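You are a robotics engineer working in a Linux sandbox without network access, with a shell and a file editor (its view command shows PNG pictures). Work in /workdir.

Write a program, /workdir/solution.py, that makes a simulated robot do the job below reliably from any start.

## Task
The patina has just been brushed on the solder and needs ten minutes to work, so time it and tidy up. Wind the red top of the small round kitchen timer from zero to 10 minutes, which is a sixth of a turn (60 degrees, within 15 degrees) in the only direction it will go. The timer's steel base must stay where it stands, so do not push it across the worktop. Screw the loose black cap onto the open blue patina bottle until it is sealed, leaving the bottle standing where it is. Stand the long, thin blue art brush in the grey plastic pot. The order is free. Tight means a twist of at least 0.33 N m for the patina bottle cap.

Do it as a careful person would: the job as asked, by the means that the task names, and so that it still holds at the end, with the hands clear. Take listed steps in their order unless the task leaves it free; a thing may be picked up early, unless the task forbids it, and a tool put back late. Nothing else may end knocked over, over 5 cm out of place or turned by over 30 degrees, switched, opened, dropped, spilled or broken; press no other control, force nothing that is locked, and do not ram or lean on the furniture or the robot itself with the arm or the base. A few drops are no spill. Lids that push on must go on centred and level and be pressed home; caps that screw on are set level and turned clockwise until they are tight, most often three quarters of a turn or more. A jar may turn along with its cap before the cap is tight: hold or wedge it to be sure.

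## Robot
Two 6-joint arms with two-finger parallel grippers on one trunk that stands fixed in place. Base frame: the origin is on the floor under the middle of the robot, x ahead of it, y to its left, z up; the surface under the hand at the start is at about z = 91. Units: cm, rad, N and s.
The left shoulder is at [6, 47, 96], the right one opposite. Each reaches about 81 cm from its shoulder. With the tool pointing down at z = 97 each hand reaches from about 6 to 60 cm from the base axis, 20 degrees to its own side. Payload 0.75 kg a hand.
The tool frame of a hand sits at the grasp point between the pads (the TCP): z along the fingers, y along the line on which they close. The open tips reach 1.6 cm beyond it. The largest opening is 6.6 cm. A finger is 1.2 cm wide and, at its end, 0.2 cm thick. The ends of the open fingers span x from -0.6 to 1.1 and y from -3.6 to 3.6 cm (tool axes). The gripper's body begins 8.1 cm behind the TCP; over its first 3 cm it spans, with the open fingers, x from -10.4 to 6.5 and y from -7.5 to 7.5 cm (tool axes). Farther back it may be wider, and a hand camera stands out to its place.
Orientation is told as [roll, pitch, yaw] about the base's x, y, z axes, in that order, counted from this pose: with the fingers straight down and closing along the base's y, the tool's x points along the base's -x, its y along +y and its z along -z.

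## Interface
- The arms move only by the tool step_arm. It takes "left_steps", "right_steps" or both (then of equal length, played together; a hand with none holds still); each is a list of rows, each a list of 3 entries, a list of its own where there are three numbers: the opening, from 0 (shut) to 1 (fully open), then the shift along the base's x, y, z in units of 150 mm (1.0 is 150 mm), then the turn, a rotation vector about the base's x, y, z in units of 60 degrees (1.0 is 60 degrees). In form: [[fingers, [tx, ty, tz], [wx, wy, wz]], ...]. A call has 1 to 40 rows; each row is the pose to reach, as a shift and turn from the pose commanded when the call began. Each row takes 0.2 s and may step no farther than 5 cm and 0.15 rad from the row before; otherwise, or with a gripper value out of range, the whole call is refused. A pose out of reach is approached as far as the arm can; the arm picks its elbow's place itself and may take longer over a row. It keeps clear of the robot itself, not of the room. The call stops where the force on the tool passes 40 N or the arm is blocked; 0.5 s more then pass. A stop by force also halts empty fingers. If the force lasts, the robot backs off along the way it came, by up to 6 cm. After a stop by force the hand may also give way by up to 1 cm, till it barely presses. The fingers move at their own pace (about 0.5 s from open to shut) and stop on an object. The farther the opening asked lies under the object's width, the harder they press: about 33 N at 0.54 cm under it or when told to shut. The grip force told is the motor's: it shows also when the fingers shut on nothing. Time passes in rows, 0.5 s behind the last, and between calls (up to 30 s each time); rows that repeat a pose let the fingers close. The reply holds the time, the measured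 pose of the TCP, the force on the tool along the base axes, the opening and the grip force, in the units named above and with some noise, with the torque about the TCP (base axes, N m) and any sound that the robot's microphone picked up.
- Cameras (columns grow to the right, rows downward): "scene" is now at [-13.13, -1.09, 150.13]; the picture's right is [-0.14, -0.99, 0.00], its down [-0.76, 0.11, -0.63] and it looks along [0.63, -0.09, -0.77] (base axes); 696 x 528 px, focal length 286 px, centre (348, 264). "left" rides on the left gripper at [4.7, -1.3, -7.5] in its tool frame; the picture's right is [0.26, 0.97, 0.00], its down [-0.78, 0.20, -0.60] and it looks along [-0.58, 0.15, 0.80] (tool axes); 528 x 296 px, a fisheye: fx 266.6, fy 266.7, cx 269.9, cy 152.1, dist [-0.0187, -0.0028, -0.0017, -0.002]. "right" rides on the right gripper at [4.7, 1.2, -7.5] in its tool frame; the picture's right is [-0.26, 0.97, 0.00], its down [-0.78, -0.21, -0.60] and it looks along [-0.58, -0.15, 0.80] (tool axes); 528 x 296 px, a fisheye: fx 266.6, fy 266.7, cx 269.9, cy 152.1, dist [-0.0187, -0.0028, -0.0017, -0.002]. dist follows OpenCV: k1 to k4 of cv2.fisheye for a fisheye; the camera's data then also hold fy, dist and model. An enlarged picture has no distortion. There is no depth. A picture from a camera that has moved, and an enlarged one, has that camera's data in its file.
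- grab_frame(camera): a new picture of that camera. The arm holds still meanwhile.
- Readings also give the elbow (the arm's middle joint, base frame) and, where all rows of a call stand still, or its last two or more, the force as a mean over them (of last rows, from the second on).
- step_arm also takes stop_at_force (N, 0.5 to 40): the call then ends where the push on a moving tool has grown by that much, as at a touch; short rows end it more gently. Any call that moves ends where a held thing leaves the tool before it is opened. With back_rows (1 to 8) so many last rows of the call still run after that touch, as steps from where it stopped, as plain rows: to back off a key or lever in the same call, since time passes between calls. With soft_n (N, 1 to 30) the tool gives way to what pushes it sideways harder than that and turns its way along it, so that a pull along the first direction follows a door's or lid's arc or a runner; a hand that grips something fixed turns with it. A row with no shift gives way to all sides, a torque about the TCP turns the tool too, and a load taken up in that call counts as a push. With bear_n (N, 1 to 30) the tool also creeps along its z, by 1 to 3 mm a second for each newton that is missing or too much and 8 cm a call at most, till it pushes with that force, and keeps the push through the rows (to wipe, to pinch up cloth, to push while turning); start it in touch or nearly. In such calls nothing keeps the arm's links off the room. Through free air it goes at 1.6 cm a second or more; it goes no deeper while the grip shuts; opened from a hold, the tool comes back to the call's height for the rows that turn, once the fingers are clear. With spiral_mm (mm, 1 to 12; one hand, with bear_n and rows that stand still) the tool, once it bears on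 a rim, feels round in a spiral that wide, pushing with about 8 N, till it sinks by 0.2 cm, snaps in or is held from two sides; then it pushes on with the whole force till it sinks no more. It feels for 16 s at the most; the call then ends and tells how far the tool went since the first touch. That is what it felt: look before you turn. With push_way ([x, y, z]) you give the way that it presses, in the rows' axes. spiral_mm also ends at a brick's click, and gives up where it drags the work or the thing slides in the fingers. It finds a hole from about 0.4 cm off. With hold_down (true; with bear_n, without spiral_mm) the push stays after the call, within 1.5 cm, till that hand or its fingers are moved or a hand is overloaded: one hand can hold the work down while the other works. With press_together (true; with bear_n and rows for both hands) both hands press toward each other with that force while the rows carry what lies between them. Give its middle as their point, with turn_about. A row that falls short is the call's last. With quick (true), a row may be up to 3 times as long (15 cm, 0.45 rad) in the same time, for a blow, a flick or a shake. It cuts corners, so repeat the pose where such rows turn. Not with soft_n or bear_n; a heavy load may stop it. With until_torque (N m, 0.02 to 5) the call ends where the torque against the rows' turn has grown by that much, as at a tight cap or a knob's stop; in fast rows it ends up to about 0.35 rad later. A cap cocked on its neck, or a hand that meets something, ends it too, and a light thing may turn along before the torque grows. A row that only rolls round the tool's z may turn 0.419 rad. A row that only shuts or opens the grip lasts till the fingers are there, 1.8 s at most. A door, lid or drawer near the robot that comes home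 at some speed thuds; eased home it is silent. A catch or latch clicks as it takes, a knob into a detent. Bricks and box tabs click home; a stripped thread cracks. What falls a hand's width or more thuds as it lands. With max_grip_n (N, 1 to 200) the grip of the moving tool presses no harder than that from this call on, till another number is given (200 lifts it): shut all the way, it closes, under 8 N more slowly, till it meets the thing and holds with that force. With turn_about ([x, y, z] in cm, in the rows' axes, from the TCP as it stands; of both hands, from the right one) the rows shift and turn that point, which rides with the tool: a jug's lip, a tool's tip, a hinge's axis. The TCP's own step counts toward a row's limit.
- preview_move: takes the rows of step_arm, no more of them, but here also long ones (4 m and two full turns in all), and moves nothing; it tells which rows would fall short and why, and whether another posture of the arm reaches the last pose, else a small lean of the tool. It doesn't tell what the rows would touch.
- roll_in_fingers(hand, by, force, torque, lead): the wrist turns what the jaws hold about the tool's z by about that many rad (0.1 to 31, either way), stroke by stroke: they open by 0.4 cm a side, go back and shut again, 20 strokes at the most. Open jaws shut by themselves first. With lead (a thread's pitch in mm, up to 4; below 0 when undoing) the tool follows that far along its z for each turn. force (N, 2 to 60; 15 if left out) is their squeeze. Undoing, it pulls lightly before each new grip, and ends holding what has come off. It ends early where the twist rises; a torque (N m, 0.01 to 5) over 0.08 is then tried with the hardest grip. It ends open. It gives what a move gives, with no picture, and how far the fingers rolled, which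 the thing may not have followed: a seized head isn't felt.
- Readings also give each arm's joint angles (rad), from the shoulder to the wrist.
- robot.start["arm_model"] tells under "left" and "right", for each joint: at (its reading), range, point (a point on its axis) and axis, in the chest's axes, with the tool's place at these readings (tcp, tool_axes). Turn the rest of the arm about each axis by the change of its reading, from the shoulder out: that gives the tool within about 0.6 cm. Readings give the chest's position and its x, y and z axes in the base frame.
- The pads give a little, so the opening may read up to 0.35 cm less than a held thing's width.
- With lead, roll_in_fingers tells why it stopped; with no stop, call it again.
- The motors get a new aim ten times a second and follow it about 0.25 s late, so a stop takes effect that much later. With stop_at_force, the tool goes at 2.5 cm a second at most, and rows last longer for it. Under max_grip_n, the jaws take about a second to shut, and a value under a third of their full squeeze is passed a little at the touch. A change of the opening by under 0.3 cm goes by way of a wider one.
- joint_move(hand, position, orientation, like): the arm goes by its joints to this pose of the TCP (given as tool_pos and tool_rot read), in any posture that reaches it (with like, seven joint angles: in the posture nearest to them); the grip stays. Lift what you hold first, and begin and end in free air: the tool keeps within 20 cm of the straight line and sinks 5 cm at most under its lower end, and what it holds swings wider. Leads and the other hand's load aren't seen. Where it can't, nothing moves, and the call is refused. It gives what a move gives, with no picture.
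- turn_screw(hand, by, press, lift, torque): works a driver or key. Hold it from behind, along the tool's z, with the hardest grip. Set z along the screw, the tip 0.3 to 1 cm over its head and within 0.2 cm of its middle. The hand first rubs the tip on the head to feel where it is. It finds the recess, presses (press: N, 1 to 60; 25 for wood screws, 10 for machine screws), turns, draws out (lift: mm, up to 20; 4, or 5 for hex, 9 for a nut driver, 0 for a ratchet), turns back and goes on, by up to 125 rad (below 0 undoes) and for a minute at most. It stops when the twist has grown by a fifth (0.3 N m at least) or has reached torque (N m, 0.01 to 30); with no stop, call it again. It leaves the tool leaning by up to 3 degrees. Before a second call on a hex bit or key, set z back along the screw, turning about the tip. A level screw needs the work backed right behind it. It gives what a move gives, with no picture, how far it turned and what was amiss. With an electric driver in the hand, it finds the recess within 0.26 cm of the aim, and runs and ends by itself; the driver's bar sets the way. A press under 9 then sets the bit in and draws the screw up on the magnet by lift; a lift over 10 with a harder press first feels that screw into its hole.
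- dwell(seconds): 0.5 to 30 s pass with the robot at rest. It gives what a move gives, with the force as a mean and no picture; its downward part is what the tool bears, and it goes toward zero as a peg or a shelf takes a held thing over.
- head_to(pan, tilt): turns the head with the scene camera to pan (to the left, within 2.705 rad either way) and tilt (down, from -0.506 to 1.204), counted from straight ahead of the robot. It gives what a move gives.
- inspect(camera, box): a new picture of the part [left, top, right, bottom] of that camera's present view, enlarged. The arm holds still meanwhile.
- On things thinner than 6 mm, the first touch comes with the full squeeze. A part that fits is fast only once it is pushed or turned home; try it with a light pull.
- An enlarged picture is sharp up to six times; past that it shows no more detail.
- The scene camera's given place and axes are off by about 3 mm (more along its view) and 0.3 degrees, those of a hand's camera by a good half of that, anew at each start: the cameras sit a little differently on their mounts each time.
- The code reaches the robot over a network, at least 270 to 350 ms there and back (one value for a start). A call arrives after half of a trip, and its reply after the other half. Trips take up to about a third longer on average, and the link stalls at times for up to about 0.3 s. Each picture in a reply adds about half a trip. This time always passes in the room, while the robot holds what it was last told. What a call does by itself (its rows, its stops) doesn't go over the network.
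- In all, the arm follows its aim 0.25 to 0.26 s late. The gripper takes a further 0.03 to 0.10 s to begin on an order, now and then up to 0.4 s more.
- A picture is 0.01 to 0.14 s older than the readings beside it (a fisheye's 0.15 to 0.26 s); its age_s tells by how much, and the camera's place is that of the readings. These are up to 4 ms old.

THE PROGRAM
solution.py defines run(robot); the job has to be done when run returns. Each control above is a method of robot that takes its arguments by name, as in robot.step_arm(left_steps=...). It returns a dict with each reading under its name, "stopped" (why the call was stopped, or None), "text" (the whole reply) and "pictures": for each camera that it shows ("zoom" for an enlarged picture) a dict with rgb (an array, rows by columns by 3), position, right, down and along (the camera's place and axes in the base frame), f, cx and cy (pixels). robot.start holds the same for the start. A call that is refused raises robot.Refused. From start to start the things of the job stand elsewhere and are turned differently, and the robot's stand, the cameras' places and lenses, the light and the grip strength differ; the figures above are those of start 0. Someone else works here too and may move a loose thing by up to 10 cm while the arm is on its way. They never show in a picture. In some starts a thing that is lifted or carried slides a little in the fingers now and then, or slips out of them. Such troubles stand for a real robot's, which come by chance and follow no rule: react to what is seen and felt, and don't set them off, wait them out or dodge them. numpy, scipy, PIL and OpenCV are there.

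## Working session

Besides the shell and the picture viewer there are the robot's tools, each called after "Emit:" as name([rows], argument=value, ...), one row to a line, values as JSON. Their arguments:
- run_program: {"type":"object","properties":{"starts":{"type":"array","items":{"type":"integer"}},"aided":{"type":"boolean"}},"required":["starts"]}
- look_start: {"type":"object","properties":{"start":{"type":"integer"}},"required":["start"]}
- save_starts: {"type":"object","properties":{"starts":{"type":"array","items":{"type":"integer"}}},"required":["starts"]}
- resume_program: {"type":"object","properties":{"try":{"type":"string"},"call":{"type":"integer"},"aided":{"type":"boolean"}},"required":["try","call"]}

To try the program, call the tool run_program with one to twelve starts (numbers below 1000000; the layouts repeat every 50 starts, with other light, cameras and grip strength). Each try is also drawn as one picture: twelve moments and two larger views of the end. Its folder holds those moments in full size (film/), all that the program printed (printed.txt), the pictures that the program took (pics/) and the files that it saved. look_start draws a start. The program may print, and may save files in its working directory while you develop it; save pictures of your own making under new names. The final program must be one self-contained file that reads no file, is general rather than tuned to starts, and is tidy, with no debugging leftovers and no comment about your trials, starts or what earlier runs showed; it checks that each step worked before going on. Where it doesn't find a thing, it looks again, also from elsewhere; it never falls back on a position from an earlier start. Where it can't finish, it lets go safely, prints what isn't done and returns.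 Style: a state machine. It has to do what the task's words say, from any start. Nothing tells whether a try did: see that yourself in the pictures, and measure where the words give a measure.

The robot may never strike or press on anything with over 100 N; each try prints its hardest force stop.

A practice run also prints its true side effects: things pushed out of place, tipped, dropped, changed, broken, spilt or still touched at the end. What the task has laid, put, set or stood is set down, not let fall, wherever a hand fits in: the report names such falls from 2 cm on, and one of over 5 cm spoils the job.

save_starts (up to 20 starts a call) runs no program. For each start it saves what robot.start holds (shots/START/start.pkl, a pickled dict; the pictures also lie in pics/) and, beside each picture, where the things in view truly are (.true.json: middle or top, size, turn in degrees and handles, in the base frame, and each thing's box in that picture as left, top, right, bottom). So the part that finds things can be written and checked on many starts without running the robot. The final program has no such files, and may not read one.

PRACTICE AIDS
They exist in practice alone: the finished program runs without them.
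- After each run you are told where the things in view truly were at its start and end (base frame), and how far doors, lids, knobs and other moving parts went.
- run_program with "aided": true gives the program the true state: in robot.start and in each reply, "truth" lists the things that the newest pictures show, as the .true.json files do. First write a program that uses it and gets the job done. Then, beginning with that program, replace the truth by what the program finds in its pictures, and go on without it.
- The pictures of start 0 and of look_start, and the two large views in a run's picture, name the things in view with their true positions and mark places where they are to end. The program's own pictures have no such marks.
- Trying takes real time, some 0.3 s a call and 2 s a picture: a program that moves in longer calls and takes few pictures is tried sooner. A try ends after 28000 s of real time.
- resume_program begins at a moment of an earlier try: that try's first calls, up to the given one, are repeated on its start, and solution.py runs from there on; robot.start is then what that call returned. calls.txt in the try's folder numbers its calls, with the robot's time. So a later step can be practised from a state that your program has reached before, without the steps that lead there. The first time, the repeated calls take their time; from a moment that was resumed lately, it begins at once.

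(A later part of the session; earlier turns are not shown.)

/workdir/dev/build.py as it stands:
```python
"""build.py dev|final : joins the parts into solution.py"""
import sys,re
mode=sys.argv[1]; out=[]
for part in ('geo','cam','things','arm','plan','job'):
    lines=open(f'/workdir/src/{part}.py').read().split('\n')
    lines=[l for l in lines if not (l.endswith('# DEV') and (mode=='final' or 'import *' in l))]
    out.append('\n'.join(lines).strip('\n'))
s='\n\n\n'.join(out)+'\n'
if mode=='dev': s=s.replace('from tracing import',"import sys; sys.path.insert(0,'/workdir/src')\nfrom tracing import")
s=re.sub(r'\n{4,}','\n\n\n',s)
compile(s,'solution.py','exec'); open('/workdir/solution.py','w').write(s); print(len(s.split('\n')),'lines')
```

```bash
cd /workdir && wc -l src/*.py && cat src/job.py
```

```text
  347 src/arm.py
  168 src/cam.py
  156 src/geo.py
  650 src/job.py
  216 src/plan.py
  334 src/things.py
   50 src/tracing.py
 1921 total
from plan import *  # DEV

# ---------------------------------------------------------------- keeping track of the things

LOOKS = {"timer": [TIMER], "pot": [POT], "bottle": [OPEN_BOTTLE, CAPPED_BOTTLE], "cap": [CAP]}
LEAST_OUTLINE = {"timer": 0.6, "pot": 0.5, "bottle": 0.55, "cap": 0.65}
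THREAD_LEAD = 0.3 / (2 * np.pi)
SEALING_TWIST = 0.33


class Scene:
    """Where the things were last seen."""

    def __init__(self, rig):
        self.rig = rig
        self.shapes = {}
        self.brush = None

    def place(self, name):
        return self.rig.obstacles[name][0]

    def note(self, name, shape, xy):
        self.shapes[name] = shape
        self.rig.obstacles[name] = (xy, shape.bulk)

    def survey(self):
        """With the arms out of the way, maps the worktop and finds what the head can see on it."""
        rig = self.rig
        for arm in rig.arms.values():
            arm.park()
        if rig.overview is None:
            rig.call("head_to", pan=0.0, tilt=0.8)
        rig.overview = rig.picture("scene")
        views = [rig.close_up(above(xy, 0), 0.28 * rig.overview.focal[0])
                 for xy in ((42, -28), (42, 30), (42, 0), (68, -10), (68, 33))]
        for view in views:
            rig.worktop.add(view)
        self.brush = find_brush(views, 5.5)
        rig.obstacles, self.shapes = {}, {}
        for name in LOOKS:
            if name != "cap" or self.shapes.get("bottle") is not CAPPED_BOTTLE:
                self.spot(name, rig.overview, rig.close_up)
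        if "pot" in self.shapes and stands_in_pot(rig.close_up(above(self.place("pot"), 11)), self.place("pot")):
            rig.obstacles["brush"] = (self.place("pot"), STANDING_BRUSH)
        trace("survey", {k: v[0] for k, v in rig.obstacles.items()}, self.shapes.get("bottle") is CAPPED_BOTTLE, self.brush and (self.brush.at(11.25), self.brush.axis), find_brush.info)  # DEV

    def spot(self, name, view, enlarge, near=None):
        """Looks for a thing by its colour, and makes sure by its outline in an enlarged picture."""
        _, radius, height = LOOKS[name][0].core
        for guess in likely_places(view, LOOKS[name][0], near):
            zoom = enlarge(above(guess, height))
            fits = [(*fit_round(zoom, shape, fit_round(zoom, shape, guess, 1.3 * radius)[0], 0.8), shape)
                    for shape in LOOKS[name]]
            xy, seen, shape = max(fits, key=lambda fit: fit[1])
            trace("   spot", name, guess, xy, [round(fit[1], 2) for fit in fits])  # DEV
            if seen > LEAST_OUTLINE[name]:
                self.note(name, shape, xy)
                return True
        return False

    def hand_views(self, first):
        """Pictures from the hands: behind one thing that may hide others from the head, then all over."""
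        rig = self.rig
        spots = [np.array(xy, float) for xy in product((36, 55), (-30, -8, 14, 36))]
        if first in rig.obstacles:
            behind = rig.overview.on_plane(rig.overview.project(above(self.place(first), 8)))[:2]
            spots = sorted(spots + [behind], key=lambda xy: np.linalg.norm(xy - behind))
        for xy in spots:
            arm = rig.arms["left" if xy[1] > 0 else "right"]
            rig.arms[OTHER[arm.hand]].park()
            plan = plan_look(arm, xy)
            if plan:
                arm.fly_over(plan.path[0])
                arm.ease_to(plan.path[0])
                yield arm, arm.look()

    def find(self, name):
        if name in self.shapes:
            return self.place(name)
        for arm, view in self.hand_views("bottle"):
            if self.spot(name, view, lambda point: arm.zoom(view, point)):
                return self.place(name)
        raise Setback(f"the {name} was not found")

    def find_brush(self):
        if self.brush is None:
            self.brush = next(filter(None, (find_brush([view], 9.0) for _, view in self.hand_views("pot"))), None)
        if self.brush is None:
            raise Setback("the brush was not found")
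        return self.brush

    def check_unmoved(self):
        """Makes sure from the head that no thing has turned up somewhere else."""
        view = self.rig.picture("scene")
        for name, shape in list(self.shapes.items()):
            old = self.place(name)
            if colour_patch(view, shape, old[None, None])[0, 0] < 0.45:
                moved = self.spot(name, view, self.rig.close_up, old) and np.linalg.norm(self.place(name) - old) > 1.5
                if moved:
                    raise Moved(f"the {name} has moved")
                self.note(name, shape, old)

    def sight(self, view, name, least=0.45):
        """A thing's exact place, from a close view that shows at least this share of its outline."""
        fits = [fit_round(view, self.shapes[name], self.place(name), search) for search in (1.5, 0.5)]
        xy, seen = max(fits, key=lambda fit: fit[1])
        trace("   sight", name, xy - self.place(name), seen)  # DEV
        if seen < least:
            raise Moved(f"the {name} is not where it was")
        self.note(name, self.shapes[name], xy)
        return xy


class HeldCap:
    """How the cap sits in the fingers, in the tool's frame, as the hand's camera measures it."""

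    def __init__(self, arm, xy):
        self.arm = arm
        self.fit = arm.pose.inv() @ Pose(above(xy, 0), np.eye(3))
        self.depth_scale = 1.0

    @property
    def middle(self):
        camera = self.arm.mount.p
        return camera + self.depth_scale * (self.fit(CAP_ON_TABLE * EZ) - camera)

    @property
    def height(self):
        return self.arm.pose(self.middle)[2] - TABLE_Z

    @property
    def tilt(self):
        """The hand's tilt at which the cap is level."""
        return np.arctan2(-self.fit.R[0, 2], -self.fit.R[2, 2])

    def carried_to(self, xy, height, yaw):
        axes = tool_axes(yaw, self.tilt)
        return Pose(above(xy, height) - axes @ self.middle, axes)

    def measure(self, view):
        arm = self.arm
        tool = view.pose @ arm.mount.inv()
        zoom = arm.zoom(view, tool(self.middle), 100)
        zoom.pose = tool.inv() @ zoom.pose
        swivelled = fit_held_cap(zoom, self.fit, 0.2)[0]
        self.fit, seen = fit_held_cap(zoom, swivelled if swivelled.gap(self.fit)[1] > 0.065 else self.fit, 0.0)
        if seen < 0.55 or arm.width < 2.6:
            raise Setback("the cap is not properly in the fingers")
        trace("held", self.middle, self.depth_scale, np.degrees(self.tilt), seen, arm.width)  # DEV

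    def correct(self, error):
        """The cap's size in a picture tells its distance only roughly; a touch at a known height tells more."""
        self.depth_scale = np.clip(self.depth_scale + np.clip(error / 9, -0.02, 0.02), 0.96, 1.04)


class Screwing:
    """Turning the gripped cap about the neck at xy, from the pose in which the hand came to it."""

    def __init__(self, plan, entry, xy):
        self.plan, self.arm, self.entry, self.xy = plan, plan.arm, entry, xy
        self.angle = self.turned = 0.0

    def at(self, angle):
        return self.entry.turned(-angle, self.xy).shifted(-THREAD_LEAD * min(self.turned, 3.5) * EZ)

    def twists(self, most, press):
        """Turns clockwise to most rad in all, gripping anew as needed; yields the twist at each step."""
        arm, plan, twist = self.arm, self.plan, 0.0
        while self.turned < most - 0.05:
            if self.angle > plan.onward - 0.04:
                self.let_go(max(-plan.back, self.angle - min(most - self.turned + 0.1, 2.5)))
                arm.settle(self.at(self.angle), 0.12, 2)
                arm.squeeze("cap")
            step = min(0.07 if twist > 0.25 else 0.25, most - self.turned, plan.onward - self.angle)
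            angles = np.linspace(self.angle, self.angle + step, int(step / 0.065) + 2)[1:]
            arm.glide(map(self.at, angles), hold=0, free=False, press=press)
            self.turned, self.angle = self.turned + step, self.angle + step
            moment, fingers = arm.reading("moment"), arm.read.R[:, 2]
            twist = (moment[2] + moment @ fingers / fingers[2]) / 2
            trace("screw", self.angle, self.turned, "twist", twist, moment[2], arm.pose.p - self.at(self.angle).p, screwed())  # DEV
            yield twist

    def run_on(self, most):
        """Turns the cap down its free thread, bearing on it so that the worktop holds the bottle still."""
        self.arm.glide([self.at(self.angle)], free=False, press=7)
        self.entry = self.entry.shifted((self.arm.pose.p - self.at(self.angle).p) * EZ)
        if any(twist > 2 * SEALING_TWIST for twist in self.twists(most, 11)):
            raise Setback("the cap jams on the neck")

    def let_go(self, angle=0.0):
        """Opens the fingers and turns them back to this angle."""
        self.arm.relax()
        self.arm.grip(CAP_OPENING)
        self.arm.glide(map(self.at, np.linspace(self.angle, angle, 10)), swing=0.13)
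        self.angle = angle


# ---------------------------------------------------------------- the job

STANDING_BRUSH = [(10.0, 21.5)]
SMALL_LIFT = 1.1 * EZ
SEATING_OFFSETS = [(0, 0), (0, 0), (0, 0), (-0.13, 0), (0.13, 0), (0, 0.12), (0, -0.12), (-0.26, 0), (0.26, 0)]
CALIBRATION_LOOKS = [(0.0, (40, 22)), (0.8, (50, 0))]
TEN_MINUTES = np.radians(60.0)
RUN_DOWN = np.radians(0.1)
CHORES = {"cap": "sealing the bottle with its cap", "bottle": "putting the bottle back where it stood",
          "brush": "standing the brush in the pot", "timer": "winding the timer to 10 minutes"}
TRIES = {"survey": 24, "cap": 5, "bottle": 3, "brush": 8, "timer": 5,
         "look again": 4, "fetch bottle": 5, "fetch brush": 4, "aim brush anew": 5}
FAULTS = (Setback, ArithmeticError, LookupError, ValueError, cv2.error)


class State(Enum):
    SURVEY = auto()
    PICK_CAP = auto()
    SEAT_CAP = auto()
    HOLD_BOTTLE = auto()
    FETCH_BOTTLE = auto()
    TIGHTEN_CAP = auto()
    RETURN_BOTTLE = auto()
    PICK_BRUSH = auto()
    FETCH_BRUSH = auto()
    STAND_BRUSH = auto()
    WIND_TIMER = auto()
    LOOK_AGAIN = auto()
    LET_GO = auto()
    DONE = auto()


def needed(plan, purpose):
    if plan is None:
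        raise Setback(f"no way was found to {purpose}")
    trace("plan", purpose, plan.arm.hand, plan.cost, plan.path[0], "tilt", np.arccos(-plan.poses[0].R[2, 2]), {k: round(v, 2) for k, v in plan.__dict__.items() if isinstance(v, float)})  # DEV
    return plan


class Job:
    """The state machine. Each state is a method that returns the next state or raises a Setback."""

    def __init__(self, robot):
        self.rig = Rig(robot)
        self.scene = Scene(self.rig)
        self.left, self.right = self.rig.arms["left"], self.rig.arms["right"]
        self.chore = None
        self.tries_left = dict(TRIES)
        self.sealed = False
        self.bottle_home = None
        self.held_cap = self.held_brush = self.picked_up = None
        self.wound, self.wound_at = 0.0, 0.0

    def run(self):
        state = State.SURVEY
        while state is not State.DONE:
            trace("STATE", state.name)  # DEV
            try:
                state = getattr(self, state.name.lower())()
            except FAULTS as fault:
                print(f"{state.name}: {fault}")
                trace("SETBACK", state.name, repr(fault))  # DEV
                carry_on = self.picked_up and isinstance(fault, Moved) and self.may_try("look again")
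                state = State.LOOK_AGAIN if carry_on else State.LET_GO
        for chore in self.left_to_do():
            print(f"Not done: {CHORES[chore]}")

    # ------------------------------------------------------------ deciding

    def may_try(self, what):
        self.tries_left[what] -= 1
        return self.tries_left[what] >= 0

    def timer_reading(self):
        return max(self.wound - RUN_DOWN * (self.rig.readings["t"] - self.wound_at), 0.0)

    def left_to_do(self):
        astray = self.bottle_home is not None
        undone = {"cap": not self.sealed, "bottle": astray, "brush": "brush" not in self.rig.obstacles,
                  "timer": self.timer_reading() < TEN_MINUTES - np.radians(9)}
        return [chore for chore in CHORES if undone[chore]]

    def survey(self):
        if not self.may_try("survey"):
            return State.DONE
        self.scene.survey()
        chores = [chore for chore in self.left_to_do() if self.tries_left[chore] > 0]
        if chores == ["brush", "timer"] and not self.timer_can_wait():
            chores.reverse()
        if not chores:
            return State.DONE
        self.chore = chores[0]
        self.tries_left[self.chore] -= 1
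        if self.chore == "cap":
            self.scene.find("bottle")
            return State.HOLD_BOTTLE if self.scene.shapes["bottle"] is CAPPED_BOTTLE else State.PICK_CAP
        return {"bottle": State.RETURN_BOTTLE, "brush": State.PICK_BRUSH, "timer": State.WIND_TIMER}[self.chore]

    def timer_can_wait(self):
        """The timer is best wound last, as it runs down, unless the standing brush would be in the way."""
        if self.timer_reading() > TEN_MINUTES * 0.6 or not {"pot", "timer"} <= set(self.scene.shapes):
            return True
        at_once = cost_of(self.winding_plan(TEN_MINUTES))
        with self.rig.supposing("brush", self.scene.place("pot"), STANDING_BRUSH):
            return cost_of(self.winding_plan(TEN_MINUTES)) <= at_once + 1.0

    def look_again(self):
        """Still carrying the cap or the brush, draws back and finds where the bottle or the pot now stands."""
        plan, scene = self.picked_up, self.scene
        name, onward = ("bottle", State.SEAT_CAP) if self.chore == "cap" else ("pot", State.STAND_BRUSH)
        plan.arm.withdraw()
        plan.arm.fly_over(plan.path[0])
        found = scene.spot(name, self.rig.picture("scene"), self.rig.close_up, scene.place(name))
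        return onward if found else State.LET_GO

    def put_back(self, pick):
        """Lowers what is carried onto the free bit of worktop that is nearest to where it came from."""
        arm, plans = pick.arm, []
        for distance, angle in product((0, 3, 6, 10), np.arange(8) * np.pi / 4):
            poses = [pose.shifted(distance * heading(angle) + 0.1 * EZ) for pose in pick.poses]
            load = np.column_stack([poses[1](arm.load[:, :3]), arm.load[:, 3]])
            if all(post_gap(load, xy, *bulk[0]) > -0.5 for xy, bulk in self.rig.obstacles.values()):
                plans.append(Plan(distance * (2 - self.rig.worktop.bare(load)), poses))
        plan = needed(best_plan(arm, plans, arm.width + 2.0), "put it back")
        arm.withdraw()
        arm.fly_over(plan.path[0])
        arm.ease_to(plan.path[0])
        arm.look()
        arm.way_out = HOVER
        arm.glide(plan.poses, free=False)

    def let_go(self):
        """After a setback: puts back what is carried, opens the hands and backs them off."""
< truncated lines 340-348 >
...           arm.grip(min(arm.width + 2.0, FULL_OPENING))
                arm.park()
        return State.SURVEY

    # ------------------------------------------------------------ taking hold

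    def approach(self, plan, opening=None):
        """Brings the hand to the plan's first pose and gives its picture from there."""
        arm = plan.arm
        if opening is not None and opening != arm.opening:
            arm.grip(opening)
        arm.fly_over(plan.path[0])
        arm.look()
        self.scene.check_unmoved()
        arm.ease_to(arm.posture_near(plan.poses[0], plan.path[0]))
        return arm.look()

    def close_in(self, plan, opening, grasp):
        """Brings the fingers round a thing, looking on the way; grasp(view) is the pose to end in."""
        arm = plan.arm
        goal = grasp(self.approach(plan, opening))
        arm.way_out = HOVER
        arm.settle(Pose(goal(0.55 * HOVER), goal.R), 0.15, 3)
        goal = grasp(arm.look())
        arm.glide([goal], pace=0.6, free=False)
        arm.settle(goal, 0.15, 2)
        arm.settle(goal, 0.3, 2)
        trace("closed in", arm.pose.p - goal.p)  # DEV
        if arm.pose.gap(goal)[0] > 0.45:
            raise Setback("the fingers did not get round the thing")
        return goal

    # ------------------------------------------------------------ the cap

    def pick_cap(self):
        arm, scene = self.right, self.scene
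        cap = scene.find("cap")
        plan = needed(plan_cap_pick(arm, cap, scene.place("bottle")), "pick up the cap")
        axes = plan.poses[0].R
        self.close_in(plan, CAP_OPENING, lambda view: cap_grasp(scene.sight(view, "cap"), CAP_ON_TABLE, axes))
        self.held_cap = HeldCap(arm, scene.place("cap"))
        arm.squeeze("cap")
        del scene.shapes["cap"], self.rig.obstacles["cap"]
        self.picked_up, arm.load = plan, np.array([[*self.held_cap.middle, 1.8]])
        arm.withdraw()
        return State.SEAT_CAP

    def seat_cap(self):
        """Brings the cap over the neck and tries it there, aiming anew each time, until its thread catches."""
        arm, scene, cap, pick = self.right, self.scene, self.held_cap, self.picked_up
        cap.measure(arm.look())
        plan = needed(plan_screwing(arm, scene.place("bottle"), [cap.tilt]), "set the cap on")
        yaw = np.arctan2(-plan.poses[0].R[0, 1], plan.poses[0].R[1, 1])

        def take_aim(view):
            cap.measure(view)
            return scene.sight(arm.zoom(view, above(scene.place("bottle"), 13.5)), "bottle", 0.28)

        neck = take_aim(self.approach(plan))
        arm.way_out = 0.6 * HOVER
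        arm.glide([cap.carried_to(neck, CAP_ON_RIM + 1.5, yaw)])
        for ahead, aside in SEATING_OFFSETS:
            xy = take_aim(arm.look()) + (rot_z(yaw) @ (ahead, aside, 0))[:2]
            arm.settle(cap.carried_to(xy, CAP_ON_RIM + 0.5, yaw), 0.08)
            trace("over", arm.pose(cap.middle) - above(scene.place("bottle"), 0), screwed())  # DEV
            self.picked_up = None
            if self.start_thread(plan, xy, yaw):
                arm.load, arm.way_out = arm.load[:0], HOVER
                arm.park()
                self.check_capped()
                return State.HOLD_BOTTLE
            self.picked_up = pick
        raise Setback("the cap does not go over the neck")

    def start_thread(self, plan, xy, yaw):
        """Lowers the cap and, if it sinks over the neck, turns it. Lets go only if a light pull finds it fast."""
        arm, cap = self.right, self.held_cap
        seated = cap.carried_to(xy, CAP_SEATED, yaw)
        arm.glide([seated], pace=0.2, free=False)
        if cap.height > CAP_SEATED + 0.3:
            arm.glide([seated.turned(min(plan.back, 0.2), xy), seated], swing=0.05, free=False, press=3)
        arm.look()
        trace("lowered", arm.pose(cap.middle) - above(self.scene.place("bottle"), 0), arm.reading("ft_force"), screwed())  # DEV
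        height, screwing = cap.height, Screwing(plan, seated, xy)
        if height < CAP_SEATED + 0.6:
            screwing.run_on(min(0.6, plan.onward - 0.05))
        down = arm.pose
        if not self.lift_by_cap():
            cap.correct(height - CAP_ON_RIM)
            return False
        arm.glide([down], pace=0.3, free=False)
        screwing.run_on(1.4)
        screwing.let_go()
        return True

    def lift_by_cap(self):
        """Raises the gripped cap a little; tells whether the bottle came up with it."""
        arm = self.right
        before = arm.look()
        arm.glide([arm.pose.shifted(SMALL_LIFT)], pace=0.3, free=False)
        kept = outline_kept(before, arm.look(), BOTTLE_SHOULDER, self.scene.place("bottle"))
        trace("lifted", kept, screwed())  # DEV
        return kept > 0.87

    def check_capped(self):
        scene = self.scene
        view = self.rig.close_up(above(scene.place("bottle"), 11))
        (_, still_open), (xy, capped) = [fit_round(view, shape, scene.place("bottle")) for shape in LOOKS["bottle"]]
        trace("capped?", xy, still_open, capped)  # DEV
        if capped < max(still_open, 0.45):
            raise Setback("the cap does not show on the bottle")
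        scene.note("bottle", CAPPED_BOTTLE, xy)

    def grip_cap_on_bottle(self, plan):
        axes = plan.poses[0].R
        pose = self.close_in(plan, CAP_OPENING,
                             lambda view: cap_grasp(self.scene.sight(view, "bottle"), CAP_SEATED - 0.1, axes))
        plan.arm.squeeze("cap")
        return pose

    def hold_bottle(self):
        arm, scene = self.left, self.scene
        planned_for = scene.place("bottle")
        if cost_of(plan_hold(arm, planned_for)) > 3.5 and self.may_try("fetch bottle"):
            return State.FETCH_BOTTLE
        for tilt, spot in CALIBRATION_LOOKS:
            look = plan_look(arm, spot, [tilt])
            if look and len(arm.sightings) < 2:
                arm.fly_over(look.path[0])
                arm.look()
        plan = needed(plan_hold(arm, planned_for), "hold the bottle")
        view = self.approach(plan, FULL_OPENING)
        self.check_capped()
        xy, across = scene.place("bottle"), plan.poses[1].R[:2, 1]
        from_hand, seen = fit_round(view, CAPPED_BOTTLE, xy, 0.8)
        trace("side", (from_hand - xy) @ across, seen)  # DEV
        if seen > 0.25:
            xy = xy + (from_hand - xy) @ across * across
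        poses = [pose.shifted(above(xy, 0) - above(planned_for, 0)) for pose in plan.poses]
        arm.way_out = HOVER
        arm.glide(poses)
        arm.settle(poses[1], 0.15, 2)
        arm.squeeze("bottle", 7)
        arm.squeeze("bottle")
        self.check_capped()
        return State.TIGHTEN_CAP

    def tighten_cap(self):
        plan = needed(plan_screwing(self.right, self.scene.place("bottle")), "turn the cap")
        screwing = Screwing(plan, self.grip_cap_on_bottle(plan), self.scene.place("bottle"))
        twists = np.zeros(0)
        for twist in screwing.twists(9.0, 5):
            twists = np.append(twists, twist)
            if np.sum(twists > 1.5 * SEALING_TWIST) >= 2 or np.sum(twists > 1.25 * SEALING_TWIST) >= 5:
                break
        else:
            raise Setback("the cap turns without getting tight")
        print(f"The cap is tight at {twists.max():.2f} N m")
        self.sealed = True
        screwing.let_go()
        self.right.park()
        self.left.grip(FULL_OPENING)
        return State.SURVEY

    def fetch_bottle(self):
        """Brings the capped bottle just far enough for the left hand to hold it; it is put back after."""
        xy = self.scene.place("bottle")
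        spots = [xy + distance * heading(angle)[:2]
                 for distance in np.arange(1.5, 20, 1.5) for angle in np.arange(16) * np.pi / 8]
        spots.sort(key=lambda spot: np.linalg.norm(spot - xy) - 12 * self.rig.worktop.bare(circle(spot, 6.0, 0)))
        for spot in spots:
            with self.rig.supposing("bottle", spot, CAPPED_BOTTLE.bulk):
                will_do = (np.linalg.norm(spot - shoulder("left")[:2]) < 80 and plan_carry(self.right, xy, spot)
                           and cost_of(plan_hold(self.left, spot)) < 2.0)
            if will_do:
                self.bottle_home = xy if self.bottle_home is None else self.bottle_home
                self.carry_bottle(spot)
                return State.HOLD_BOTTLE
        raise Setback("the left hand cannot get at the bottle")

    def return_bottle(self):
        self.scene.find("bottle")
        self.carry_bottle(self.bottle_home)
        self.bottle_home = None
        return State.SURVEY

    def carry_bottle(self, spot):
        arm, scene = self.right, self.scene
        pose = self.grip_cap_on_bottle(needed(plan_carry(arm, scene.place("bottle"), spot), "shift the bottle"))
        if not self.lift_by_cap():
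            arm.glide([pose], pace=0.3, free=False)
            raise Setback("the bottle does not come up with its cap")
        goal = pose.shifted(above(spot, 0) - above(scene.place("bottle"), 0))
        arm.glide([goal.shifted(SMALL_LIFT)], pace=0.7, free=False)
        arm.glide([goal], pace=0.3, free=False)
        arm.grip(CAP_OPENING)
        scene.note("bottle", CAPPED_BOTTLE, spot)
        arm.park()
        self.check_capped()

    # ------------------------------------------------------------ the brush

    def grip_brush(self, plan):
        def grasp(view):
            old = self.scene.brush  # DEV
            self.scene.brush = find_brush([view], 3.5, self.scene.brush)
            trace("   brush", self.scene.brush and (self.scene.brush.at(plan.distance) - old.at(plan.distance), np.cross(old.axis, self.scene.brush.axis)[2]), find_brush.info)  # DEV
            if self.scene.brush is None:
                raise Moved("the brush is not where it was")
            return brush_grasp(self.scene.brush, plan.distance, plan.poses[0].R)

        pose = self.close_in(plan, BRUSH_OPENING, grasp)
        plan.arm.glide([pose], free=False, press=4)
        trace("touch", plan.arm.pose.p - pose.p, plan.arm.reading("ft_force"))  # DEV
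        plan.arm.squeeze("brush")
        return pose

    def note_held_brush(self, held):
        self.held_brush = held
        self.left.load = np.column_stack([held.at(np.linspace(0, BRUSH_LENGTH, 9)), np.ones(9)])

    def brush_plan(self, brush):
        arm, pot = self.left, self.scene.place("pot")
        return plan_brush_pick(arm, brush, (13.5, 14.5), lambda plan: cost_of(plan_standing(arm, plan.held, pot)))

    def pick_brush(self):
        self.scene.find("pot")
        plan = self.brush_plan(self.scene.find_brush())
        if cost_of(plan) > 3.5 and self.may_try("fetch brush"):
            return State.FETCH_BRUSH
        self.grip_brush(needed(plan, "pick up the brush"))
        self.picked_up = plan
        self.note_held_brush(self.scene.brush.moved(self.left.pose.inv()))
        self.left.withdraw()
        return State.STAND_BRUSH

    def fetch_brush(self):
        """Draws a brush that lies too far off, or too awkwardly, to where it can be taken more easily."""
        arm = self.left
        plan = needed(plan_brush_pick(arm, self.scene.brush, (12, 10, 8, 15, 6, 4)), "reach the brush")
        goals = list(islice(places_for_brush(plan), 12))
        if not goals:
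            raise Setback("there is no better place for the brush")
        goal = next((goal for goal in goals if cost_of(self.brush_plan(plan.held.moved(goal))) < 2.5), goals[0])
        pose = self.grip_brush(plan)
        arm.glide([pose.shifted(SMALL_LIFT), goal.shifted(SMALL_LIFT), goal.shifted(0.1 * EZ)], free=False)
        arm.grip(BRUSH_OPENING)
        return State.SURVEY

    def stand_brush(self):
        """Brings the brush over the pot, and lowers it once the head sees it sit in the fingers as planned for."""
        arm, pot = self.left, self.scene.place("pot")
        plan = needed(plan_standing(arm, self.held_brush, pot), "stand the brush in the pot")
        self.approach(plan)
        shift = above(self.scene.sight(self.rig.close_up(above(pot, 6)), "pot"), 0) - above(pot, 0)
        held = fit_held_brush(self.rig.close_up(arm.pose(self.held_brush.at(9.0)), 95.0), arm.pose, self.held_brush)
        trace("held brush", self.held_brush.tip, held and held.tip, fit_held_brush.info, held and brush_error(held.moved(arm.pose)))  # DEV
        if held is None or arm.width < 0.35:
            raise Setback("the brush does not show in the fingers")
        if held.gap(self.held_brush) > 1.6 and self.may_try("aim brush anew"):
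            self.note_held_brush(held)
            return State.STAND_BRUSH
        self.picked_up, arm.way_out, axes = None, HOVER, plan.poses[0].R
        arm.glide([Pose(tip + shift - axes @ held.tip, axes) for tip in plan.tips], free=False)
        trace("in", self.rig.close_up(above(pot, 10), 95.0) and truth("patina brush", "brush pot"))  # DEV
        arm.load = arm.load[:0]
        arm.grip(1.6)
        arm.grip(FULL_OPENING)
        return State.SURVEY

    # ------------------------------------------------------------ the timer

    def winding_plan(self, angle):
        plans = [plan_winding(arm, self.scene.place("timer"), angle) for arm in (self.left, self.right)]
        return min(plans, key=cost_of)

    def read_dial(self):
        view = self.rig.close_up(above(self.scene.place("timer"), 4))
        xy, seen = fit_round(view, TIMER, self.scene.place("timer"))
        return Dial(view, xy) if seen > 0.7 else None

    def wind_timer(self):
        """Turns the top while bearing down on it, so that the worktop holds the base still."""
        scene = self.scene
        scene.find("timer")
        angle = TEN_MINUTES + np.radians(3 if "brush" in self.rig.obstacles else 8) - self.timer_reading()
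        plan = needed(self.winding_plan(angle) or self.winding_plan(angle / 2), "wind the timer")
        arm, before = plan.arm, self.read_dial()
        pose = self.close_in(plan, FULL_OPENING, lambda view: timer_grasp(scene.sight(view, "timer"), plan.poses[0].R))
        arm.squeeze("timer")
        pose = pose.shifted((arm.pose.p - pose.p) * EZ)
        start = arm.pose
        arc = [pose.turned(-share * plan.angle, scene.place("timer")) for share in np.linspace(0, 1, 16)]
        arm.glide(arc[:1], free=False, press=9)
        try:
            arm.glide(arc, hold=1, free=False, press=9)
        finally:
            turned = -rotvec(arm.pose.R @ start.R.T)[2]
            self.wound, self.wound_at = self.timer_reading() + turned, self.rig.readings["t"]
        trace("wound", np.degrees(turned), arm.reading("ft_force"), arm.pose.p - arc[-1].p)  # DEV
        arm.glide(arc[-1:], hold=0, free=False)
        arm.grip(FULL_OPENING)
        arm.park()
        after = self.read_dial()
        if before and after:
            self.wound += after.turn_since(before, turned) - turned
        trace("dial", np.degrees(self.wound), truth("timer dial", "kitchen timer"))  # DEV
        return State.SURVEY


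def run(robot):
    Job(robot).run()
```

```bash
cd /workdir && cat src/plan.py
```

```text
from arm import *  # DEV

# ---------------------------------------------------------------- choosing how to take hold

TILTS = (0.0, 0.15, 0.3, 0.42, 0.54, 0.66)
HOVER = np.array([0.0, 0.0, -4.8])
CAP_OPENING, BRUSH_OPENING = 5.0, 2.0
CAP_ON_TABLE, CAP_ON_RIM, CAP_SEATED = 0.8, 15.6, 14.6


class Plan:
    """Poses that an arm is to take in turn, with what else was chosen for them."""

    def __init__(self, cost, poses, **choices):
        self.cost, self.poses, self.arm, self.path = cost, poses, None, None
        self.__dict__.update(choices)


def cost_of(plan):
    return plan.cost if plan else np.inf


def strain(arm, q, width, touching):
    """How awkward a posture is: stretched, near a limit or close to things. Infinite if it won't do."""
    bend, margin = q[2] + arm.offsets[2] - STRAIGHT_ELBOW, joint_margin(q)
    if bend < 0.4 or margin < 0.06 or abs(q[4]) < 0.18:
        return np.inf
    gap = min(arm.clearance(q, width, touching), 3 * arm.wrist_gap(q))
    if gap < 0.6:
        return np.inf
    return (2 * ramp(bend, 0.7, 0.4) ** 2 + ramp(margin, 0.3, 0.06) + ramp(abs(q[4]), 0.35, 0.18)
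            + 2 * ramp(gap, 2.5, 0.6) ** 2)


def best_plan(arm, plans, width, touching=None, sequel=None):
    """The least awkward plan, counting in the plan that sequel makes to follow it; None if none will do."""
    best = None
    for plan in sorted(plans, key=cost_of):
        if plan.cost >= cost_of(best):
            break
        options = list(takewhile(len, map(arm.postures, plan.poses)))
        if len(options) < len(plan.poses):
            continue
        paths, costs = np.swapaxes(options, 0, 1), [np.inf, np.inf]
        for wrist, path in enumerate(paths):
            if np.all(np.abs(np.diff(path, axis=0)) < 0.9) and min(map(joint_margin, path)) > 0.06:
                way_down = [arm.raised(path[0], plan.poses[0].p[2] - TABLE_Z + rise) for rise in (4, 8)]
                costs[wrist] = max(strain(arm, q, width, touching) for q in [*way_down, *path]) + abs(path[0, 3]) / 20
        plan.cost, plan.arm, plan.path = plan.cost + min(costs), arm, paths[np.argmin(costs)]
        if sequel and plan.cost < cost_of(best):
            plan.cost += sequel(plan)
        best = min(best, plan, key=cost_of)
    return best


def hovering(pose):
    return Pose(pose(HOVER), pose.R)


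def pinch(point, axes, below):
    """The pose that has a point between the pads, with the fingertips reaching this far below it."""
    corner = 0.55 * abs(axes[2, 0])
    return Pose(point - axes @ (0.3, 0.0, 1.6 + (below - corner) / axes[2, 2]), axes)


def cap_grasp(xy, height, axes):
    return pinch(above(xy, height), axes, 0.58)


def timer_grasp(xy, axes):
    return pinch(above(xy, 4.5), axes, 0.6)


def brush_grasp(brush, distance, axes):
    return pinch(brush.at(distance), axes, BRUSH_RADIUS - abs(axes[2, 1]))


def plan_look(arm, xy, tilts=TILTS):
    """A pose from which the hand's camera sees the worktop round xy."""
    plans = []
    for tilt, yaw, height in product(tilts, (0.0, -0.4, 0.4), (21.0, 17.0)):
        axes = tool_axes(bearing(arm.hand, xy) + yaw, tilt)
        pose = Pose(above(xy, 0) - axes @ (-2.5, 0.0, height / np.cos(tilt)), axes)
        plans.append(Plan(2 * tilt + abs(yaw) + (21 - height) / 8, [pose]))
    return best_plan(arm, plans, FULL_OPENING)


def plan_cap_pick(arm, xy, bottle):
    """How to pick up the cap at a tilt that also serves to screw it onto the bottle."""
    plans = []
    for tilt in (*TILTS, 0.8):
        screwing = cost_of(plan_screwing(arm, bottle, [tilt]))
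        for yaw in np.linspace(-2.8, 2.8, 29):
            pose = cap_grasp(xy, CAP_ON_TABLE, tool_axes(bearing(arm.hand, xy) + yaw, tilt))
            plans.append(Plan(screwing + 0.2 * abs(yaw), [hovering(pose), pose]))
    return best_plan(arm, plans, CAP_OPENING, "cap")


def plan_screwing(arm, xy, tilts=TILTS):
    """How to turn the cap of the bottle at xy: the hand's tilt, and how far a stroke reaches back and on."""
    best = None
    yaws = np.linspace(2.8, -2.8, 57)
    for tilt in takewhile(lambda tilt: 4 * tilt < cost_of(best), tilts):
        poses = [cap_grasp(xy, CAP_SEATED, tool_axes(bearing(arm.hand, xy) + yaw, tilt)) for yaw in yaws]
        strains = np.array([strain(arm, options[0], CAP_OPENING, "bottle") if options else np.inf
                            for options in map(arm.postures, poses)] + [np.inf])
        plans = []
        for entry in np.flatnonzero(np.isfinite(strains)):
            blocked = np.flatnonzero(strains > max(1.3, strains[entry] + 0.5))
            back = yaws[max(blocked[blocked < entry], default=-1) + 1] - yaws[entry]
            onward = yaws[entry] - yaws[blocked[blocked > entry][0] - 1]
            if onward > 0.25:
                cost = 4 * tilt + 6 * max(1.0 - back - onward, 0) + max(0.6 - onward, 0) + 0.3 * abs(yaws[entry])
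                plans.append(Plan(cost, [hovering(poses[entry]), poses[entry]], back=back, onward=onward))
        best = min(best, best_plan(arm, plans, CAP_OPENING, "bottle"), key=cost_of)
    return best


def plan_hold(arm, xy):
    """How to take the bottle at xy from the side so that the other hand has room to turn its cap."""
    other = arm.rig.arms[OTHER[arm.hand]]
    unhindered = cost_of(plan_screwing(other, xy))

    def hindrance(plan):
        arm.supposed = plan.path[-1]
        cost = cost_of(plan_screwing(other, xy))
        arm.supposed = None
        return cost - unhindered

    plans = []
    for tilt, yaw, height, depth in product((1.3, 1.4, 1.5, 1.58), np.linspace(-0.75, 0.75, 11), (8, 9.6), (0, 0.7)):
        axes = tool_axes(bearing(arm.hand, xy) + yaw, tilt)
        pose = Pose(above(xy, height) - depth * axes[:, 2], axes)
        cost = 3 * abs(tilt - 1.5) + 0.5 * abs(yaw) + 0.5 * depth + 0.1 * (height - 8)
        plans.append(Plan(cost, [hovering(pose), pose]))
    return best_plan(arm, plans, FULL_OPENING, "bottle", hindrance) if unhindered < np.inf else None


def plan_carry(arm, xy, spot):
    """How to take the bottle by its cap from xy to a spot, if nothing stands between."""
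    swept = np.column_stack([np.linspace(above(xy, 1), above(spot, 1), 10), np.full(10, 2.6)])
    for name, (place, bulk) in arm.rig.obstacles.items():
        if name != "bottle":
            gaps = [post_gap(balls, place, *bulk[0]) for balls in (swept, swept[[0, -1]])]
            if gaps[0] < max(0.3, min(1.5, gaps[1] - 0.1)):
                return None
    plans = []
    for tilt, yaw in product(TILTS, (0.0, -0.5, 0.5)):
        axes = tool_axes(bearing(arm.hand, xy) + yaw, tilt)
        here, there = cap_grasp(xy, CAP_SEATED, axes), cap_grasp(spot, CAP_SEATED, axes)
        plans.append(Plan(4 * tilt + abs(yaw), [hovering(here), here, there, hovering(there)]))
    return best_plan(arm, plans, CAP_OPENING, "bottle")


def plan_winding(arm, xy, angle):
    plans = []
    for tilt, yaw in product(TILTS, np.linspace(-1.8, 1.8, 25)):
        pose = timer_grasp(xy, tool_axes(bearing(arm.hand, xy) + yaw + angle / 2, tilt))
        arc = [pose.turned(-share * angle, xy) for share in np.linspace(0, 1, 4)]
        plans.append(Plan(4 * tilt + 0.3 * abs(yaw), [hovering(arc[0]), *arc, hovering(arc[-1])], angle=angle))
    return best_plan(arm, plans, FULL_OPENING, "timer")


def plan_brush_pick(arm, brush, distances, sequel=None):
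    """How to pinch the lying brush at one of these distances from its tip, leaning away from what lies beside it."""
    along, left = np.arctan2(brush.axis[1], brush.axis[0]), np.cross(EZ, brush.axis)
    plans = []
    for distance in distances:
        beside = [[brush.at(distance + on) + side * off * left for on, off in product((-3, -1, 1), (2, 3, 3.5, 4))]
                  for side in (-1, 1)]
        away = 0.25 * (arm.rig.worktop.bare(beside[0]) - arm.rig.worktop.bare(beside[1]))
        for tilt, flip, roll in product(np.linspace(-0.8, 0.8, 17), (0, np.pi), (0, -0.12, 0.12, -0.25, 0.25)):
            pose = brush_grasp(brush, distance, turn(roll * brush.axis) @ tool_axes(along + flip, tilt))
            plans.append(Plan(2 * abs(tilt) + 8 * abs(roll - away) + 0.3 * abs(distance - distances[0]),
                              [hovering(pose), pose], distance=distance, held=brush.moved(pose.inv())))
            plans[-1].roll, plans[-1].away = float(roll), float(away)  # DEV
    return best_plan(arm, plans, BRUSH_OPENING, sequel=sequel)


def places_for_brush(pick):
    """Poses, the best first, that draw the pinched brush nearer the shoulder and onto bare worktop."""
    arm, pose, line = pick.arm, pick.poses[1], np.linspace(-1, BRUSH_LENGTH, 24)
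    options = []
    for distance, way, angle in product((4, 6, 9, 12, 16), np.linspace(-1.2, 1.2, 9), np.linspace(-1.2, 1.2, 9)):
        goal = pose.turned(angle, pose.p).shifted(-distance * heading(bearing(arm.hand, pose.p) + way))
        brush = pick.held.moved(goal)
        swept = np.vstack([pick.held.moved(pose.toward(goal, share)).at(line) for share in (0.4, 0.7, 1.0)])
        balls = np.column_stack([swept, np.full(len(swept), 1.2)])
        if all(post_gap(balls, xy, *bulk[0]) > 0 for xy, bulk in arm.rig.obstacles.values()):
            bare = arm.rig.worktop.bare(np.vstack([brush.at(line) + side * goal.R[:, 1] for side in (-1.5, 0, 1.5)]))
            too_far = max(np.linalg.norm(brush.at(14) - shoulder(arm.hand)) - 61, 0)
            options.append((0.1 * distance + abs(angle) + 0.4 * too_far - 4 * bare, goal))
    for _, goal in sorted(options, key=lambda option: option[0]):
        if best_plan(arm, [Plan(0, [pose, pose.toward(goal, 0.5), goal, hovering(goal)])], BRUSH_OPENING):
            yield goal


def plan_standing(arm, held, pot):
    """How to lower the held brush, handle first and in the head's sight, to the pot's floor, and to back away."""
    def unseen(plan):
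        handle = held.moved(plan.poses[0]).at(np.linspace(-2, 9, 12))
        return 6 * arm.hides(plan.path[0], np.vstack([handle, circle(pot, 3.0, POT_RIM, 6)]))

    plans = []
    from_head = unit((above(pot, 0) - arm.rig.overview.pose.p) * (1, 1, 0))
    upright = turn(np.arccos(held.axis[2]) * unit(np.cross(held.axis, EZ)))
    leans = [(0.0, 0.0)] + list(product((0.17, 0.33), np.arange(6) * np.pi / 3))
    for spin, (lean, toward) in product(np.arange(20) * np.pi / 10, leans):
        axes = rot_z(spin) @ upright
        outward = heading(np.arctan2(axes[1, 2], axes[0, 2]) + toward)
        axes = turn(lean * np.cross(EZ, outward)) @ axes
        tips = np.linspace(above(pot, POT_RIM + 3.0), above(pot, POT_FLOOR + 0.3) - 4.5 * lean * outward, 4)
        poses = [Pose(tip - axes @ held.tip, axes) for tip in tips]
        cost = 1.5 * (0.33 - lean) + 0.3 * (1 - np.cos(toward)) + (axes[:, 2] @ from_head) ** 2
        plans.append(Plan(cost, poses + [hovering(poses[-1])], tips=tips))
    return best_plan(arm, plans, FULL_OPENING, sequel=unseen)
```

```bash
cd /workdir && python3 dev/build.py final && python3 dev/lint.py | tail -3; wc -l solution.py; cp solution.py dev/final_v3.py; grep -n "DEV\|trace(" solution.py | head; sed -n 1,60p solution.py
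```

```text
1834 lines
undefined set()
attr never loaded set()
[]
1833 solution.py
"""Caps the patina bottle, stands the brush in its pot and winds the timer to ten minutes.

The head finds the things by colour and outline and maps the worktop's speckle. Each hand's camera
matches that map to learn where the hand truly is, and sights a thing again before taking hold.
Job, at the end of the file, is the state machine; it surveys the worktop anew after every step.
Lengths are in cm and angles in rad, in the base frame unless said otherwise.
"""

from contextlib import contextmanager, suppress
from enum import Enum, auto
from itertools import islice, product, takewhile

import cv2
import numpy as np
from scipy.optimize import least_squares
from scipy.spatial.transform import Rotation

# ---------------------------------------------------------------- geometry

TABLE_Z = 91.0
EX, EY, EZ = np.eye(3)
DOWN = np.diag([-1.0, 1.0, -1.0])
SIDE = {"left": 1.0, "right": -1.0}
OTHER = {"left": "right", "right": "left"}
FULL_OPENING = 6.6

UPPER_ARM, FOREARM, HAND_LENGTH = 30.585, 30.0, 19.973
UPPER_ARM_ELEVATION = 1.3749
JOINT_LOW = np.array([-3.054, -1.815, 0.035, -3.054, -1.832, -3.054])
JOINT_HIGH = np.array([3.054, 1.221, 3.106, 3.054, 2.199, 3.054])


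def turn(vector):
    return Rotation.from_rotvec(np.asarray(vector, float)).as_matrix()


def rotvec(matrix):
    return Rotation.from_matrix(matrix).as_rotvec()


def unit(vector):
    return np.asarray(vector, float) / np.linalg.norm(vector, axis=-1, keepdims=True)


def heading(angle):
    return np.array([np.cos(angle), np.sin(angle), 0.0])


def wrap(angle):
    return (angle + np.pi) % (2 * np.pi) - np.pi


def above(xy, height):
    return np.array([xy[0], xy[1], TABLE_Z + height])


def rot_x(a):
    c, s = np.cos(a), np.sin(a)
    return np.array([[1, 0, 0], [0, c, -s], [0, s, c]])
```

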